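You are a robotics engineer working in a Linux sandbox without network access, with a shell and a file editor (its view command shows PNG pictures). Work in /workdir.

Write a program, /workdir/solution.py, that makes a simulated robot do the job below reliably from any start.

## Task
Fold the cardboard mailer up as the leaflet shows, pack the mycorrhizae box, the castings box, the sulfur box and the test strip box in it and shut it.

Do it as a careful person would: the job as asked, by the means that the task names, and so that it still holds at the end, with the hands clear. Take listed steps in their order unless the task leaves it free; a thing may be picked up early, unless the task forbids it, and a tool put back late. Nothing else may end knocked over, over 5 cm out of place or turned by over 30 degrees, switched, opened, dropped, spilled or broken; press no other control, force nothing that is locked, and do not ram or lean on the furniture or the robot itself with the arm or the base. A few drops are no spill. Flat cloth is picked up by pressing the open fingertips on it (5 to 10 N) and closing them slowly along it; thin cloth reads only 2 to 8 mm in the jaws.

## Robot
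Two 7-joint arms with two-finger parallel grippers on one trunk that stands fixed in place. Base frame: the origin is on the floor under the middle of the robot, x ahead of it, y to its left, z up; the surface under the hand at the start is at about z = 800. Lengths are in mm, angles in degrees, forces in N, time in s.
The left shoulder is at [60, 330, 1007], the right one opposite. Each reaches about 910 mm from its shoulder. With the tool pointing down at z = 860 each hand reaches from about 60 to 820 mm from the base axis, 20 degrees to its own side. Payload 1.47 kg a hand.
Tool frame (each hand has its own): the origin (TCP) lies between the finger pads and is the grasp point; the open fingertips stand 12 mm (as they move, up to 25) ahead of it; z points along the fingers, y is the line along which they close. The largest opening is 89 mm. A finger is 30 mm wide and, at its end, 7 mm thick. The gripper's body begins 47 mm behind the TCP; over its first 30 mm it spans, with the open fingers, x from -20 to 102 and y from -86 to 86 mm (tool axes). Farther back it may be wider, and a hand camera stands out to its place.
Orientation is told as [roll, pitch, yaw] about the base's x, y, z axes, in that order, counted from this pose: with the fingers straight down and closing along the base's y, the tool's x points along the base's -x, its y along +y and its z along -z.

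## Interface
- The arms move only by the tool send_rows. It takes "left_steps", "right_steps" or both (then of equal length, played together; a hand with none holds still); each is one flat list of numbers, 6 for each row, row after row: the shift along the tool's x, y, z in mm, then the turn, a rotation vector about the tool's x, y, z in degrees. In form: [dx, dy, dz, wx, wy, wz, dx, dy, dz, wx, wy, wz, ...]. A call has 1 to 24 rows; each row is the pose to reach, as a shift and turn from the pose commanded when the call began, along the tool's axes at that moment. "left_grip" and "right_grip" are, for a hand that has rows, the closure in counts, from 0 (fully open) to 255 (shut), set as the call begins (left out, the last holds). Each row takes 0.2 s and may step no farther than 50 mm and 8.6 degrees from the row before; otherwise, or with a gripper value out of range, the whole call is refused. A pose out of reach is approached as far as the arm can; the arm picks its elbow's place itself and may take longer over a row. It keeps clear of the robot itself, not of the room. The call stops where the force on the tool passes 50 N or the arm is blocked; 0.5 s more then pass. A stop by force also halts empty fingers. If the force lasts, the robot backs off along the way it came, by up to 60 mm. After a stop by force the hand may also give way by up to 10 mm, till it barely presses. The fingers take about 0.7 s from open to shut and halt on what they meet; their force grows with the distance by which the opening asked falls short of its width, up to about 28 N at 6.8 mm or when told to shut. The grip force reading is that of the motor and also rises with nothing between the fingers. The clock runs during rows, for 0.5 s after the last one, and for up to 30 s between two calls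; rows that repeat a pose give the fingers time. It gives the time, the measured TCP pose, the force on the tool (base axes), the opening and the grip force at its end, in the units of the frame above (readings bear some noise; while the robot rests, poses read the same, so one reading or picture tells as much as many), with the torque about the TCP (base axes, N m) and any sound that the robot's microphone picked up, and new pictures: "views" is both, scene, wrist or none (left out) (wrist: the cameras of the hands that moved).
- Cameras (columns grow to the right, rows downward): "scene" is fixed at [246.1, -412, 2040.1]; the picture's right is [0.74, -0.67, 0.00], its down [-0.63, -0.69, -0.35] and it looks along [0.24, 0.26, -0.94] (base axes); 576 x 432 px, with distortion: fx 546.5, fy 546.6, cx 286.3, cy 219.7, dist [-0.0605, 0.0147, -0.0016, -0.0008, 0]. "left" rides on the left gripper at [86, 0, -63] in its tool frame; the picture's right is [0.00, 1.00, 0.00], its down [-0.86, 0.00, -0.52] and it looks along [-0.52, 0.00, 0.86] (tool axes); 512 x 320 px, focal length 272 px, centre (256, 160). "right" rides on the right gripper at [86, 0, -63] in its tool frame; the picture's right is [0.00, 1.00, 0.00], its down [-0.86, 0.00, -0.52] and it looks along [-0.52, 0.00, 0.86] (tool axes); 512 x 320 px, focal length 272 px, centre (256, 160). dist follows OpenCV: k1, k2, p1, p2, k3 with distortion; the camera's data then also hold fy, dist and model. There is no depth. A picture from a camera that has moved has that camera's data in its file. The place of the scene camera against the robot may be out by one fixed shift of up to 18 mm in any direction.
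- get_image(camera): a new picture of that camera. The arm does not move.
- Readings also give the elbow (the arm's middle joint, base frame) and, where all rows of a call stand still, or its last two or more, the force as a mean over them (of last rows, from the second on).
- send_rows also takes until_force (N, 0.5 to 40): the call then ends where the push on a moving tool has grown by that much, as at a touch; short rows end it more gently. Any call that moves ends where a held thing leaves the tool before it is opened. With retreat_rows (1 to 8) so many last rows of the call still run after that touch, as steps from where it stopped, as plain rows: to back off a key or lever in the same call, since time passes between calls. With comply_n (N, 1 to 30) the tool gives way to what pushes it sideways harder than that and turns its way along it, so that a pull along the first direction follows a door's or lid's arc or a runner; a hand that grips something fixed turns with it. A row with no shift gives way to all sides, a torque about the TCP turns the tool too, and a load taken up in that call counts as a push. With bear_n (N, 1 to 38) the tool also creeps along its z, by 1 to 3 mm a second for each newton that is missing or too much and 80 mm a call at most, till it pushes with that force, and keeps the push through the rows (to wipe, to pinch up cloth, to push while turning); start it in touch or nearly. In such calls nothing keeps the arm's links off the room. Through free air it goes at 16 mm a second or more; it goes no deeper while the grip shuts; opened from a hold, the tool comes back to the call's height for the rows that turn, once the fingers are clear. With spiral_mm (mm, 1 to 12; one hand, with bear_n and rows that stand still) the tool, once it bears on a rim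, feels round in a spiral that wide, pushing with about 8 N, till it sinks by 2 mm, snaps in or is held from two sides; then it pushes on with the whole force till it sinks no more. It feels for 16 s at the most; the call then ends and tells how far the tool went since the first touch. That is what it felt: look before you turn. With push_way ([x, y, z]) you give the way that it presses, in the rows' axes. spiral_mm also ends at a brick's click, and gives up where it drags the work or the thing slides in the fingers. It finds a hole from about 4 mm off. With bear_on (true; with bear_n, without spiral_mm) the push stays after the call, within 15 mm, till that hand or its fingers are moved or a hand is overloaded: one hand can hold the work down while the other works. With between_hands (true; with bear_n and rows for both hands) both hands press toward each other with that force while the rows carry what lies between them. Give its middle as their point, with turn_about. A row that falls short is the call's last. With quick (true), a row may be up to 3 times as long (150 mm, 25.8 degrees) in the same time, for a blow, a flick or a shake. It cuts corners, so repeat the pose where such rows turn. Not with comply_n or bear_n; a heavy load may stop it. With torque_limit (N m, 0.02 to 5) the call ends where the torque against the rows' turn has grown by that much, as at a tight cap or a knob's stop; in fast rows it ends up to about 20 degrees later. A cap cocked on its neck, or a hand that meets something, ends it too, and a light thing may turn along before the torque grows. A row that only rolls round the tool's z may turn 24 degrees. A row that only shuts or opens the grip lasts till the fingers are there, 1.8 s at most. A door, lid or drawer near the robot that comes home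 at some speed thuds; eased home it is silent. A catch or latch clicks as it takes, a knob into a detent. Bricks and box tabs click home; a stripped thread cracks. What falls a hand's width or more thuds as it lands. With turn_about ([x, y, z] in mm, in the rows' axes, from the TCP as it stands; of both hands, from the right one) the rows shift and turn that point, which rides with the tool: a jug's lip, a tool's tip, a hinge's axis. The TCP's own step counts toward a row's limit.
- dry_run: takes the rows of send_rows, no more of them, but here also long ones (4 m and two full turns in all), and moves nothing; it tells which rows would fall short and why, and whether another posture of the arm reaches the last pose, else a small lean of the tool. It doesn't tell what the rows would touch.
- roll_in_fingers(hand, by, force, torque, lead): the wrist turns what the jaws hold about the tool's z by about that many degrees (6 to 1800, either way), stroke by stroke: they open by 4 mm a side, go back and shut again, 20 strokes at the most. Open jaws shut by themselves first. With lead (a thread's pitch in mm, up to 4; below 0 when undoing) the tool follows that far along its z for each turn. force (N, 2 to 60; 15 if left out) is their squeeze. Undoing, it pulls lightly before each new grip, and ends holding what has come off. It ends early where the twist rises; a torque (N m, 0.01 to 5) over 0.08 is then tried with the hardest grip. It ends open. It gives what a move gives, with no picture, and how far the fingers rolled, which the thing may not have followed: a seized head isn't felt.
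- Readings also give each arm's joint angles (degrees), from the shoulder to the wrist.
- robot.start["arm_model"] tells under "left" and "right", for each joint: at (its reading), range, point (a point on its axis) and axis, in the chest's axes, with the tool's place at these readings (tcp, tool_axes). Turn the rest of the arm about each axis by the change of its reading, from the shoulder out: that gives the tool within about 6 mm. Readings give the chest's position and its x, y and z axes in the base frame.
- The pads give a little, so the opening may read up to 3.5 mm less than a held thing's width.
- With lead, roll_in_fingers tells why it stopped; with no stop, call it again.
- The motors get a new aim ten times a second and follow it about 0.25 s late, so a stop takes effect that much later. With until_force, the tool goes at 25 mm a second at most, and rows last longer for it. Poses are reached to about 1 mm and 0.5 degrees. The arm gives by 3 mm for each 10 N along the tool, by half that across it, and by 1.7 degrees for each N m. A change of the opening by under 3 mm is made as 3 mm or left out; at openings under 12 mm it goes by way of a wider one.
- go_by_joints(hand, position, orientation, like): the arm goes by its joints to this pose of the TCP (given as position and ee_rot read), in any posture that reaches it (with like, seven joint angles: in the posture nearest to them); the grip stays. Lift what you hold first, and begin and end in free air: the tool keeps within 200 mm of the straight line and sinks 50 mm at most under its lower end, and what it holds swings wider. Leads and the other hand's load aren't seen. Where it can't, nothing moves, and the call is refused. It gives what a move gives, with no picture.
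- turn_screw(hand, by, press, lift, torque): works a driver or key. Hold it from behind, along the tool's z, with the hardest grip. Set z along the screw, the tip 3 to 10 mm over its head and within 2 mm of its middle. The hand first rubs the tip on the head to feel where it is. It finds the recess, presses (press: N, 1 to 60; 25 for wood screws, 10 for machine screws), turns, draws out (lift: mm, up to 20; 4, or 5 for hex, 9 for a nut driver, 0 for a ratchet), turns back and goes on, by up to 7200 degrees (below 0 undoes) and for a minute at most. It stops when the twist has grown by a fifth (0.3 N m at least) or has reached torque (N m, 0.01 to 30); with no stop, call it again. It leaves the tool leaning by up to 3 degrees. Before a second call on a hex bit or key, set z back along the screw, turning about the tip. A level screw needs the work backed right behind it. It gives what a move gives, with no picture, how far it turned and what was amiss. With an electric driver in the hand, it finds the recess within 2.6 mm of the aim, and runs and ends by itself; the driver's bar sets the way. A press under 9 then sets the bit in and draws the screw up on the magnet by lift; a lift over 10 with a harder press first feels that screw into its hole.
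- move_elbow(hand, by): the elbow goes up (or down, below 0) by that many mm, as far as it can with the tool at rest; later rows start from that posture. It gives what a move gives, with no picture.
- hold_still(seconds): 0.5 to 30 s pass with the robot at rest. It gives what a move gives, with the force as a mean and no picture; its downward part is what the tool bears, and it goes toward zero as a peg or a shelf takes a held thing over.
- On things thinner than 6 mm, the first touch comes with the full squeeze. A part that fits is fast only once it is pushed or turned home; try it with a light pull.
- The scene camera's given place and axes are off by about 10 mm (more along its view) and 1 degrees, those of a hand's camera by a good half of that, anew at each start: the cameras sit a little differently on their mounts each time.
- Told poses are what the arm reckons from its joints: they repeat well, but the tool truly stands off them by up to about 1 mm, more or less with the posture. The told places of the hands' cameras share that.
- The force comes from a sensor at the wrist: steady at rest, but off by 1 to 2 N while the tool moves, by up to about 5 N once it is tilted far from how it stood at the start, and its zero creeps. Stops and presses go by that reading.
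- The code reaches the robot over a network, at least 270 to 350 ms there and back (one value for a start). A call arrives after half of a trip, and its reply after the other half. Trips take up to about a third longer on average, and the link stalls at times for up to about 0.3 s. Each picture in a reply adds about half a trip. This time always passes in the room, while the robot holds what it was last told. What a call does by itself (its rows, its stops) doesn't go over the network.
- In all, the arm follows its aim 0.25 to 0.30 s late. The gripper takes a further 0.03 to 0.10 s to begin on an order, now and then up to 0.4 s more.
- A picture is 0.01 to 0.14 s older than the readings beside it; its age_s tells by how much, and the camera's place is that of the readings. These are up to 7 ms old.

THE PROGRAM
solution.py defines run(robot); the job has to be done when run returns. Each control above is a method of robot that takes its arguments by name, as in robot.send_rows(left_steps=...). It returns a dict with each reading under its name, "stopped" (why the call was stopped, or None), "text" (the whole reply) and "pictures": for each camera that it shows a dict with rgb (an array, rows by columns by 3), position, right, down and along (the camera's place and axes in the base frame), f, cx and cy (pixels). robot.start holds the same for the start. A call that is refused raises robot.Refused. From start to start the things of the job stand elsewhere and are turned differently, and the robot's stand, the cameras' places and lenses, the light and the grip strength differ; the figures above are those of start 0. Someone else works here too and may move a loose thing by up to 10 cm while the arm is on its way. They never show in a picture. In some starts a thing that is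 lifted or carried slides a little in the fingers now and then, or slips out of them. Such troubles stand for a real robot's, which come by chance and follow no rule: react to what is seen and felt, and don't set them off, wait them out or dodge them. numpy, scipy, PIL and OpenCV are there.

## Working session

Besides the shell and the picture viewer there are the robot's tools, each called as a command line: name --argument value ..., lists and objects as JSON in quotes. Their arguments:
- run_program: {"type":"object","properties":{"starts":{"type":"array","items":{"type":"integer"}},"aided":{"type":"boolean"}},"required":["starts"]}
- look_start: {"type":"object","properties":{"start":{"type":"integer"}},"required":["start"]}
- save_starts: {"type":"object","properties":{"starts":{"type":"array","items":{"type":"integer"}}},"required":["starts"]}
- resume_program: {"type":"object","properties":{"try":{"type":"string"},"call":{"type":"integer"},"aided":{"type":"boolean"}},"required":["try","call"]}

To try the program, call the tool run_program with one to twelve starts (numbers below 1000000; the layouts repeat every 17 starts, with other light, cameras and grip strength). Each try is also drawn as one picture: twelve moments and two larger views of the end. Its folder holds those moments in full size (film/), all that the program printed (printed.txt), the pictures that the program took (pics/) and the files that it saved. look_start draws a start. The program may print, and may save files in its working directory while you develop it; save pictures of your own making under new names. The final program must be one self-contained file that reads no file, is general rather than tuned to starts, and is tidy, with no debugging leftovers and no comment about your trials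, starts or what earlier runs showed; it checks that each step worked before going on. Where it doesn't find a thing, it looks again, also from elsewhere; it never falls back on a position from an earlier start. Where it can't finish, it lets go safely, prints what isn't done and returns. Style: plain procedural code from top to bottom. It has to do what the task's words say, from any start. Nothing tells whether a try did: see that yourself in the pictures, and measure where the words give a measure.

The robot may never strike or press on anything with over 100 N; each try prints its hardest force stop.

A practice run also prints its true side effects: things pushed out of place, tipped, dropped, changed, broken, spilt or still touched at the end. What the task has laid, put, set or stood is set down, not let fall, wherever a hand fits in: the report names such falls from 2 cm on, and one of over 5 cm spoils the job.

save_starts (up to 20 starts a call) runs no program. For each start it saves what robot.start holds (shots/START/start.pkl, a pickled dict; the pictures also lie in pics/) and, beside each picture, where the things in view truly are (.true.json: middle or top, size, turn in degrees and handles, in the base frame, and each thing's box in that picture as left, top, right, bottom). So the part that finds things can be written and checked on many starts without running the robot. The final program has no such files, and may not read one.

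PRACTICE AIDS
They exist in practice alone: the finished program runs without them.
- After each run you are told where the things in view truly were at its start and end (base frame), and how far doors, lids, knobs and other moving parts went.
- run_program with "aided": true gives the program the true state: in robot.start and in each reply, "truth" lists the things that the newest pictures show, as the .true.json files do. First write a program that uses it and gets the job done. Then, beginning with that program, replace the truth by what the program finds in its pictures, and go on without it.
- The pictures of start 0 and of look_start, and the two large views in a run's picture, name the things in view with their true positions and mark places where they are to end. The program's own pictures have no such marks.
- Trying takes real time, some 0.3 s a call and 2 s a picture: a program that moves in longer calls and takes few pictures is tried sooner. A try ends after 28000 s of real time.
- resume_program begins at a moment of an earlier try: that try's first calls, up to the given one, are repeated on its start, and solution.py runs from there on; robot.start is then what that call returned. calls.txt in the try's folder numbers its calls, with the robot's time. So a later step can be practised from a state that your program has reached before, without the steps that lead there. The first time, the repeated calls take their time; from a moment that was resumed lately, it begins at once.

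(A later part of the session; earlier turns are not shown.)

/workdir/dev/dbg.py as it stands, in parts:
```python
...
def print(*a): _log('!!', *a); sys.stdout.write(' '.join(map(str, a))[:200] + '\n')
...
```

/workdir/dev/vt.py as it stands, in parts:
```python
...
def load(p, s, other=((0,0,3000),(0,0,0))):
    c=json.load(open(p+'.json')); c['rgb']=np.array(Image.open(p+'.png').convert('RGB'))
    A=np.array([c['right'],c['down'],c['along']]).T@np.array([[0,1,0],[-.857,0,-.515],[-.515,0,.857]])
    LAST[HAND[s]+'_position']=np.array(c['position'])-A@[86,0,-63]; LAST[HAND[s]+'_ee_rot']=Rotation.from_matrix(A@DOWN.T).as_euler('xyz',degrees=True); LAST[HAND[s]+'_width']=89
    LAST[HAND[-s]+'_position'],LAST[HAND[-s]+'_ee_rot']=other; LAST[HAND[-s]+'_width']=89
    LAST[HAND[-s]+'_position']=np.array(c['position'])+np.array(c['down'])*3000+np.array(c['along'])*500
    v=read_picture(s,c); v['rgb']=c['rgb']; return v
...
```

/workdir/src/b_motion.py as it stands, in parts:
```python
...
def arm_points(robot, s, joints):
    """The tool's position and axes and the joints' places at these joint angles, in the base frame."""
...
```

```bash
cd /workdir && grep -h "out of reach" runs/069_start*/log.txt | cut -c1-60,130-230 | head -20; python3 - <<'EOF'
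exec(open('/workdir/dev/vt.py').read())
class R: start=pickle.load(open('/workdir/shots/0/start.pkl','rb'))
m=R.start['arm_model']['right']
np.set_printoptions(precision=1,suppress=True)
tool,ax,pts=arm_points(R,-1,np.array(m['at'])); 
for p,a in zip(pts,m['axis']): print(p, np.round(a,2), (p-tool)@ax)
print(m['range'])
for j4 in (0,3,6,10,15,20,30):
    q=np.array(m['at']); q[3]=j4; t,a,p=arm_points(R,-1,q); print(j4, np.linalg.norm(p[5]-p[1]), np.linalg.norm(p[4]-p[1]))
EOF
for r in 3 12; do grep -B22 "^!! Could" runs/069_start$r/log.txt | cut -c1-170 | grep -v "swing:\|look:\|withdraw\|ease_off" | tail -$([ $r = 3 ] && echo 16 || echo 34); done
```

```text
371 shut_lid:1013 R(43,-57,203) w46 NOTE right hand out of rtched; short by 23.0 mm and 0.0 degrees)
372 shut_lid:1014 R(42,-52,199) F(-0.6,-0.1,0.8) w46 NOTE ri: the arm is stretched; short by 9.0 mm and 0.0 degrees)
373 shut_lid:1015 R(41,-45,193) w46 NOTE right hand out of rtched; short by 21.0 mm and 0.0 degrees)
393 shut_lid:1013 L(49,30,200) F(0.7,-0.7,0.6) w46 NOTE lefthe arm is stretched; short by 32.0 mm and 0.0 degrees)
394 shut_lid:1014 L(50,21,190) F(0.6,-0.9,0.3) w46 NOTE lefthe arm is stretched; short by 8.0 mm and 0.0 degrees)
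377 shut_lid:1013 R(50,-12,199) F(-0.2,-0.5,1.7) w46 NOTE ri: the arm is stretched; short by 13.0 mm and 0.0 degrees)
[  59.7 -330.  1007. ] [0. 0. 1.] [ 343.6 -103.1   27.8]
[  59.7 -330.  1007. ] [-1.   0.2  0. ] [ 343.6 -103.1   27.8]
[  20.2 -505.2 1238.5] [-0.1 -0.6  0.8] [ 382.6 -277.8 -204.2]
[  63.4 -485.5 1260.8] [-0.6  0.7  0.4] [ 339.4 -258.  -226.4]
[ 346.4 -278.7 1282.1] [ 0.7  0.7 -0.1] [  56.5  -50.8 -246.8]
[ 346.4 -278.7 1282.1] [-0.7  0.8  0. ] [  56.5  -50.8 -246.8]
[ 403.2 -227.7 1185.3] [ 0.  0. -1.] [   0.    -0.  -149.8]
[[-175.0, 175.0], [-116.0, 118.0], [-175.0, 175.0], [-3.0, 181.0], [-175.0, 175.0], [-95.0, 178.0], [-175.0, 175.0]]
0 636.0675201425622 636.0675201425622
3 639.1984146358677 639.1984146358677
6 641.8944414082562 641.8944414082562
10 644.8094649284424 644.8094649284424
15 647.3559742920393 647.3559742920393
20 648.6787874444192 648.6787874444192
30 647.6454287496041 647.6454287496041
   BOX myco 0.98 at (29,34) err (1.1,0.3,0.5) z 813.0 tilt 0
== pack the castings box t=641
255 seek_box:864 L(-111,229,184) F(-0.3,-0.9,0.9) w88
256 seek_box:865
   BOX cast 1.00 at (102,258) err (-0.9,0.4,-0.5) z 810.0 tilt 0
257 seek_box:866 L(-49,210,183) w88
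258 pick_box:893 L(101,258,119) F(0,-0.8,0.9) w88
259 pick_box:896
   BOX cast 0.74 at (102,258) err (-0.6,0.6,0.0) z 810.0 tilt 0
260 pick_box:898 L(102,257,70) F(-0.1,-0.7,1.0) w88
261 pick_box:896
   BOX cast 0.99 at (102,257) err (-0.3,-0.3,-0.3) z 810.0 tilt 0
262 pick_box:898 L(102,257,40) F(0.2,-0.5,0.9) w75
263 pick_box:899 L(102,257,14) F(0,-0.5,1.0) w75
264 pick_box:901 L(102,257,8.7) F(-0.1,-0.3,1.0) w56
!! Could not pack the castings box: the jaws shut on nothing
195 raise_side:731 L(-26,142,37) F(0.5,0.7,0.7) w45 [r (-0.2,-0.9,20)] lw=6 lrim=6 llin=44
196 raise_side:732 L(-27,158,25) F(2.1,-6.0,0.9) w3 [r (-0.2,-0.4,20)] lw=4 llin=47
197 raise_side:733 L(-22,137,60) F(-3.2,1.6,-0.2) w3 [r (-0.2,1.3,20)] lw=34 lrim=9 rrim=94 rlin=86 @[480, 39, 5, 1]
198 raise_side:734 L(-6.4,45,83) F(0.4,1.2,2.3) w28 [r (0.5,1.1,18)] lw=90 lrim=12 llin=55
199 raise_side:736 [r (0.3,0.8,19)]
200 raise_side:737 L(-50,210,168) w28 [r (0.4,0.1,19)] B=90 llin=28
203 let_go:785 R(-51,-210,169) F(-0.2,0.9,0.6) w24 lw=50 lrim=1
   SEEN True 0.99 err (0.8,-2.0,-0.2) lw=50/50 llin=30/28
== lock the left wall t=527
208 clamp_wall:776 R(-11,-85,63) w28
209 clamp_wall:777 R(-4.8,-85,24) w28
210 clamp_wall:778 R(-5.3,-85,25) w10 @[478, 36, 6, 0]
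211 bear_down:261 R(-4.3,-85,25) F(-0.7,-0.7,24) w10
212 bear_down:266 R(-4.2,-85,25) F(0.3,0.2,18) w10
213 roll_lining:791 L(-10,94,59) F(0.7,0.5,0.9) w0 [r (1.3,0.8,15)] lfe=89 lbe=89 lw=87
214 roll_lining:792 L(-7.8,81,58) F(-1.8,2.7,5.6) w0 lfe=100 lbe=100 lw=91 lrim=46 @[481, 33, 5, 0] NOTE stopped in row 12 (left hand): the force on the tool passed its l
!! Could not lock the left wall: a move was stopped: stopped in row 12 (left hand): the force on the tool passed its limit at 50 N (the readings are from after the stop);
217 lift:255 L(-8.2,133,152) F(0.8,-0.6,1.3) w14 lrim=29 llin=28
222 lift:255 R(-21,-89,132) w24
   SEEN True 0.96 err (1.0,-1.6,0.4) lw=53/51 lrim=0/29 llin=58/28
229 clamp_wall:776 R(-12,-84,63) w28
230 clamp_wall:777 R(-3.8,-87,24) w28
231 clamp_wall:778 R(-4.8,-84,25) w10
232 bear_down:261 R(-4.8,-85,25) F(0.1,2.3,21) w10
233 roll_lining:791 L(-11,95,59) F(1.2,1.0,1.0) w0 [r (-1.0,1.2,22)] lfe=89 lbe=89 lw=84
234 roll_lining:792 L(-7.9,83,58) F(-1.4,1.7,5.0) w0 lfe=97 lbe=97 lw=91 lrim=45 @[482, 29, 5, 0] NOTE stopped in row 12 (left hand): the force on the tool passed its lim
!! Could not lock the left wall: a move was stopped: stopped in row 12 (left hand): the force on the tool passed its limit at 50 N (the readings are from after the stop);
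```

```bash
cd /workdir && wc -l src/*.py dev/*.py && cat mk.sh && cat src/a_head.py src/b_motion.py
```

```text
    57 src/a_head.py
   234 src/b_motion.py
   240 src/c_sight.py
   548 src/d_steps.py
    97 dev/base.py
     7 dev/c1.py
    20 dev/c2.py
   108 dev/dbg.py
    99 dev/e1.py
    27 dev/e2.py
    75 dev/e3.py
     6 dev/ed.py
    69 dev/exp.py
   216 dev/f1.py
    21 dev/f2.py
    55 dev/f3.py
    33 dev/f4.py
    30 dev/geo_fit.py
    24 dev/gm.py
    18 dev/k1.py
    15 dev/k2.py
     9 dev/lg.py
     1 dev/m9.py
     1 dev/m9b.py
    44 dev/mock.py
    75 dev/model.py
    16 dev/mont.py
    24 dev/prim.py
    12 dev/r1.py
    31 dev/rect.py
     3 dev/t1.py
    21 dev/top.py
    12 dev/v1.py
    10 dev/v2.py
    20 dev/v3.py
    19 dev/v4.py
    16 dev/v5.py
    37 dev/vt.py
  2350 total
#!/bin/sh
# no argument: the final program; else with the practice layer and the given extra lines
cd /workdir; cat src/a_head.py src/b_motion.py src/c_sight.py src/d_steps.py > solution.py
if [ $# -gt 0 ]; then cat dev/dbg.py dev/m9b.py >> solution.py; printf '\n%s\n' "$@" >> solution.py; fi
python3 -m py_compile solution.py
"""Folds the cardboard mailer, packs the four boxes in it and shuts it.

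Places on the mailer are given as (u, v, z): u from the middle of its floor toward the lid, v to
the left, z up from the table. A side s is 1 for the left hand and -1 for the right one.
"""
import re

import cv2
import numpy as np
from scipy.optimize import least_squares
from scipy.spatial.transform import Rotation

HAND = {1: 'left', -1: 'right'}
DOWN = np.diag([-1.0, 1.0, -1.0])
TABLE = 800.0

# Jaw opening, the grip counts that give it, and how far the fingertips then stand ahead of the TCP.
OPENINGS = [0, 7.7, 19.2, 37.2, 54.4, 72.4, 89.2]
COUNTS = [255, 230, 200, 150, 100, 50, 0]
REACHES = [25, 25.4, 25.9, 25.0, 22.6, 18.3, 11.5]

# The flat blank. Each panel: the panel it hangs on, a point and the direction of its crease, its outline.
PANELS = {
    'floor': (None, (51.5, 0), (0, 1), [(-51.6, -88.3), (51.5, -88.3), (51.5, 88.3), (-51.6, 88.3)]),
    'front': ('floor', (-51.6, 0), (0, 1), [(-51.6, -85), (-104.7, -85), (-104.7, 85), (-51.6, 85)]),
    'back': ('floor', (51.5, 0), (0, -1), [(51.5, -85), (104.6, -85), (104.6, 85), (51.5, 85)]),
    'lid': ('back', (104.6, 0), (0, -1), [(104.6, -77), (203.8, -77), (203.8, 77), (104.6, 77)]),
    'tuck': ('lid', (203.8, 0), (0, -1), [(203.8, -72), (235, -71.5), (244.5, -66), (250, -55),
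                                         (250, 55), (244.5, 66), (235, 71.5), (203.8, 72)]),
}
EAR = [(53.5, 85), (53.5, 127), (57, 131.5), (87.3, 131.5), (101.5, 102), (101.5, 85)]
for part, parent, crease, outline in (
        ('front ear', 'front', 85, [(-u, v) for u, v in EAR]),
        ('back ear', 'back', 85, EAR),
        ('wing', 'lid', 77, [(105.5, 77), (108, 85.5), (116, 96.7), (130, 109), (148, 119.7), (181, 119.7), (197, 77)]),
        ('wall', 'floor', 88.3, [(-52.7, 88.3), (-52.7, 141.3), (52.7, 141.3), (52.7, 88.3)]),
        ('rim', '{} wall', 141.3, [(-48.8, 141.3), (-48.8, 148), (48.8, 148), (48.8, 141.3)]),
        ('lining', '{} rim', 148, [(-48.8, 148), (-45.2, 198.4), (45.2, 198.4), (48.8, 148)])):
    for sign, word in HAND.items():
        PANELS[f'{word} {part}'] = (parent.format(word), (0, sign * crease), (sign, 0),
                                    [(u, sign * v) for u, v in outline])

# Each box's colour in the plane of log(R/G) and log(G/B): its direction in degrees, the strength at which
# it begins, and a gain that evens out the four.
BOXES = {'mycorrhizae box': (233, 0.05, 2.2), 'castings box': (143, 0.03, 1.6),
         'sulfur box': (85, 0.4, 0.9), 'test strip box': (9, 0.1, 0.9)}
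BOX_SIZE = np.array([62.0, 38.0, 20.0])

# What is known of the room: the mailer's place, each crease's angle and the box in sight; and of each hand, how its
# camera is shifted (0 to 2) and turned (3 to 5) on its mount and how it stands off its readings (6 and 7).
KNOWN = dict.fromkeys(['x', 'y', 'yaw', *PANELS], 0.0)
KNOWN.update({(word, k): 0.0 for word in HAND.values() for k in range(8)})
PLACES = {}    # where each box was last seen
AIM = {}       # the pose that each hand was last sent to
LAST = {}      # the newest readings


# ---------------------------------------------------------------- poses

def turn(*vector):
    """Rotation matrix of a rotation vector in degrees."""
    return cv2.Rodrigues(np.radians(np.array(vector, float)))[0]


def sincos(angle):
    return np.sin(np.radians(angle)), np.cos(np.radians(angle))


def reach(width):
    return float(np.interp(width, OPENINGS, REACHES))


def measured(s):
    """The hand's pose, as (position, axes) in the base frame, at the last reading."""
    position = np.array(LAST[HAND[s] + '_position']) + [KNOWN[HAND[s], 6], KNOWN[HAND[s], 7], 0]
    return position, Rotation.from_euler('xyz', LAST[HAND[s] + '_ee_rot'], degrees=True).as_matrix() @ DOWN


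def opening(s):
    return LAST[HAND[s] + '_width']


def force_on(s):
    return np.array(LAST[HAND[s] + '_force'])


def to_base(pose):
    heading = turn(0, 0, KNOWN['yaw'])
    return heading @ pose[0] + [KNOWN['x'], KNOWN['y'], TABLE], heading @ pose[1]


def to_mailer(point):
    return (np.array(point) - [KNOWN['x'], KNOWN['y'], TABLE]) @ turn(0, 0, KNOWN['yaw'])


def from_base(pose):
    return to_mailer(pose[0]), turn(0, 0, -KNOWN['yaw']) @ pose[1]


def present(s):
    """The hand's pose in the mailer's frame."""
    return from_base(measured(s))


def tip(u, v, z, yaw=0, lean_u=0, lean_v=0, point=(0, 0, 25)):
    """The pose that puts a point of the tool at (u, v, z), with the wrist leaning toward +u and +v."""
    slope = np.tan(np.radians([-lean_v, lean_u, 0]))
    size = max(np.linalg.norm(slope), 1e-9)
    axes = turn(*slope / size * np.degrees(np.arctan(size))) @ turn(0, 0, yaw) @ DOWN
    return np.array([u, v, z]) - axes @ point, axes


def shifted(pose, u, v, z):
    return pose[0] + [u, v, z], pose[1]


def turned(pose, centre, *vector):
    return centre + turn(*vector) @ (pose[0] - centre), turn(*vector) @ pose[1]


def onto(pose, point, normal, width=0):
    """Shifts a pose along a plane's normal till the foremost corner of the fingertips lies in that plane."""
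    normal = np.array(normal)
    corners = [(x, y * (width / 2 + 7), reach(width)) for x in (-15, 15) for y in (-1, 1)]
    return pose[0] - normal * np.min((pose[0] + corners @ pose[1].T - point) @ normal), pose[1]


def sunk(s, pose, depth):
    """The aim that presses straight down at a pose: the arm gives more readily away from its shoulder."""
    toward = (to_mailer([60, s * 330, TABLE]) - pose[0]) * [1, 1, 0]
    return pose[0] + depth * (0.42 * toward / np.linalg.norm(toward) - [0, 0, 1]), pose[1]


def standby(s, yaw=0):
    return tip(-50, s * 210, 170, yaw)


# ---------------------------------------------------------------- motion

def require(condition, otherwise):
    if not condition:
        raise RuntimeError(otherwise)


def rows_between(start, end, step, twist):
    vector = np.degrees(Rotation.from_matrix(start[1].T @ end[1]).as_rotvec())
    count = int(np.ceil(max(np.linalg.norm(end[0] - start[0]) / step, np.linalg.norm(vector) / twist, 0.5) - 0.001))
    return [(start[0] + (end[0] - start[0]) * k / count, start[1] @ turn(*vector * k / count)) for k in range(1, count + 1)]


def send(robot, rows, width, guard):
    """Sends rows (poses in the base frame, for one or both hands) and notes where each hand is then aimed."""
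    order = dict(guard)
    for s, poses in rows.items():
        position, axes = AIM[s]
        steps = [[*(pose[0] - position) @ axes, *Rotation.from_matrix(axes.T @ pose[1]).as_rotvec(degrees=True)] for pose in poses]
        order[HAND[s] + '_steps'] = np.round(steps, 3).ravel().tolist()
        if width is not None:
            order[HAND[s] + '_grip'] = int(round(np.interp(width, OPENINGS, COUNTS)))
    LAST.update(robot.send_rows(**order))
    for s in HAND:
        # The aim is taken from the reading unless the hand is being pushed off it; a stop resets both hands.
        aim, force = rows[s][-1] if s in rows else AIM[s], np.linalg.norm(force_on(s))
        pushed = s not in rows or (force > 4 and np.linalg.norm(aim[0] - measured(s)[0]) < 3 + force)
        AIM[s] = aim if pushed and not LAST['stopped'] else measured(s)


def move(robot, ways, width=None, step=40, twist=8, **guard):
    """Leads each hand through its poses, the jaws going to the width first; a guard (until_force) ends it
    at a touch. A hand that is holding the card down keeps its push. Returns what was heard."""
    ways, heard, jolts = {s: [to_base(pose) for pose in way] for s, way in ways.items()}, '', 0
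    resting = {s: AIM[s] for s in HAND if s not in ways}
    for _ in range(60):
        rows = {s: [row for pair in zip([AIM[s]] + way, way) for row in rows_between(*pair, step, twist)]
                for s, way in ways.items()}
        count = max(map(len, rows.values()))
        rows = {s: poses + poses[-1:] * (count - len(poses)) for s, poses in rows.items()}
        send(robot, {s: poses[:24] for s, poses in rows.items()}, width, guard)
        heard += ' '.join(re.findall('heard: (.*)', LAST['text']))
        done, stopped = min(count, 24), LAST['stopped']
        if stopped:
            if 'held thing left' not in stopped:
                if guard:
                    break
                jolts += 1
                require(jolts < 3 and not any(HAND[s] + ' hand' in stopped for s in ways), 'a move was stopped: ' + stopped)
            row = re.search(r'row (\d+)', stopped)
            done = int(row.group(1)) - 1 if row else 0
            for s, aim in resting.items():
                if np.linalg.norm(aim[0] - AIM[s][0]) > 4:
                    go(robot, s, [from_base(aim)], step=5)
        if done == count:
            break
        ways = {s: poses[done:] for s, poses in rows.items()}
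    return heard


def go(robot, s, way, width=None, **pace):
    return move(robot, {s: way}, width, **pace)


def wait(robot, seconds):
    LAST.update(robot.hold_still(seconds=seconds))


def arm_points(robot, s, joints):
    """The tool's position and axes and the joints' places at these joint angles, in the base frame."""
    model = robot.start['arm_model'][HAND[s]]
    axes, origin, points = np.array(robot.start['chest axes']).T, np.array(robot.start['chest position']), []
    for axis, point, angle in zip(np.array(model['axis']), np.array(model['point']), joints - model['at']):
        points.append(axes @ point + origin)
        axes = axes @ turn(*axis * angle)
        origin = points[-1] - axes @ point
    return axes @ model['tcp'] + origin, axes @ np.array(model['tool_axes']).T, points


def posture(robot, s, position, axes, slanted):
    """Joint angles for a pose, with the elbow out to its own side, clear of the other arm."""
    now, elbow_out = np.array(LAST[HAND[s] + '_joint angles']), 140 if slanted else 110
    bearing = np.degrees(np.arctan2(330 - s * position[1], position[0] - 60))
    roll = (bearing + s * Rotation.from_matrix(axes @ DOWN).as_euler('xyz', degrees=True)[2] + 25) % 360 - 195
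    low, high = np.array([[-165, -110, -165, 3, -165, -90, -168], [165, 112, 165, 175, 165, 172, 168]])

    def misfit(joints, guess):
        tool, tool_axes, points = arm_points(robot, s, joints)
        outward = np.cross([0, 0, s], points[4] - points[0])
        elbow = (points[3] - points[0]) @ outward / np.linalg.norm(outward)
        return np.r_[tool - position, 200 * cv2.Rodrigues(tool_axes.T @ axes)[0].ravel(),
                     0.03 * (elbow - elbow_out), 0.003 * (joints - guess)]

    choices = []
    for shoulder in ([bearing - 70, 30, 70], [bearing + 60, -25, -60]):
        guess = np.clip(shoulder + ([135, -105, 40, 110] if slanted else [115, -20, 75, roll]), low + 1, high - 1)
        found = least_squares(misfit, guess, bounds=(low, high), args=(guess,))
        strain = np.abs(found.x - now)[:3].sum() + 4 * max(0, np.abs(found.x[[0, 2]]).max() - 125)
        choices.append((100 * np.linalg.norm(found.fun[:7]) + strain, found.x.tolist()))
    return min(choices)[1]


def swing(robot, s, pose, slanted=False):
    """Goes through free air to a pose, in a good posture."""
    position, axes = to_base(pose)
    try:
        LAST.update(robot.go_by_joints(
            hand=HAND[s], position=position.tolist(), like=posture(robot, s, position, axes, slanted),
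            orientation=Rotation.from_matrix(axes @ DOWN).as_euler('xyz', degrees=True).tolist()))
        AIM[s] = measured(s)
    except robot.Refused:
        go(robot, s, [standby(s, s * 135), pose])


def lift(robot, s, distance=130):
    """Draws the hand back along its fingers."""
    position, axes = present(s)
    go(robot, s, [(position - axes[:, 2] * back, axes) for back in (0, 15, distance)], step=30)


def bear_down(robot, s, pose):
    """Presses down at a pose with about 20 N."""
    depth = 13
    go(robot, s, [pose, sunk(s, pose, depth)], step=5)
    for _ in range(3):
        missing = 20 - force_on(s)[2]
        if abs(missing) > 4:
            depth += np.clip(missing / 2, -7, 7)
            go(robot, s, [sunk(s, pose, depth)], step=4)
    require(force_on(s)[2] > 12, 'the hand finds nothing to press on')


def catch_edge(robot, s, beside, against):
    """Sets a fingertip on the table beside an edge of the card and pushes it hard against that edge."""
    for _ in range(3):
        go(robot, s, [shifted(beside, 0, 0, 8)])
        free = force_on(s)
        for depth in (0.5, 1.5, 2.5, 3.5, 5):
            go(robot, s, [shifted(beside, 0, 0, -depth)], step=3)
            if force_on(s)[2] - free[2] > 1.5:
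                break
        go(robot, s, [shifted(against, 0, 0, 0.5 - depth)], step=3)
        if np.linalg.norm((force_on(s) - free)[:2]) > 5:
            return
        go(robot, s, [shifted(against, 0, 0, 8)])
    require(False, "the fingertip gets no hold on the card's edge")


def hold(robot, s, u, v, yaw, lean_u, lean_v, width, above=15):
    """Holds the card down on the table with the fingertips."""
    pose = tip(u, v, above, yaw, lean_u, lean_v, (0, 0, reach(width)))
    go(robot, s, [pose], width, step=25)
    bear_down(robot, s, onto(pose, (0, 0, 2), (0, 0, 1), width))
```

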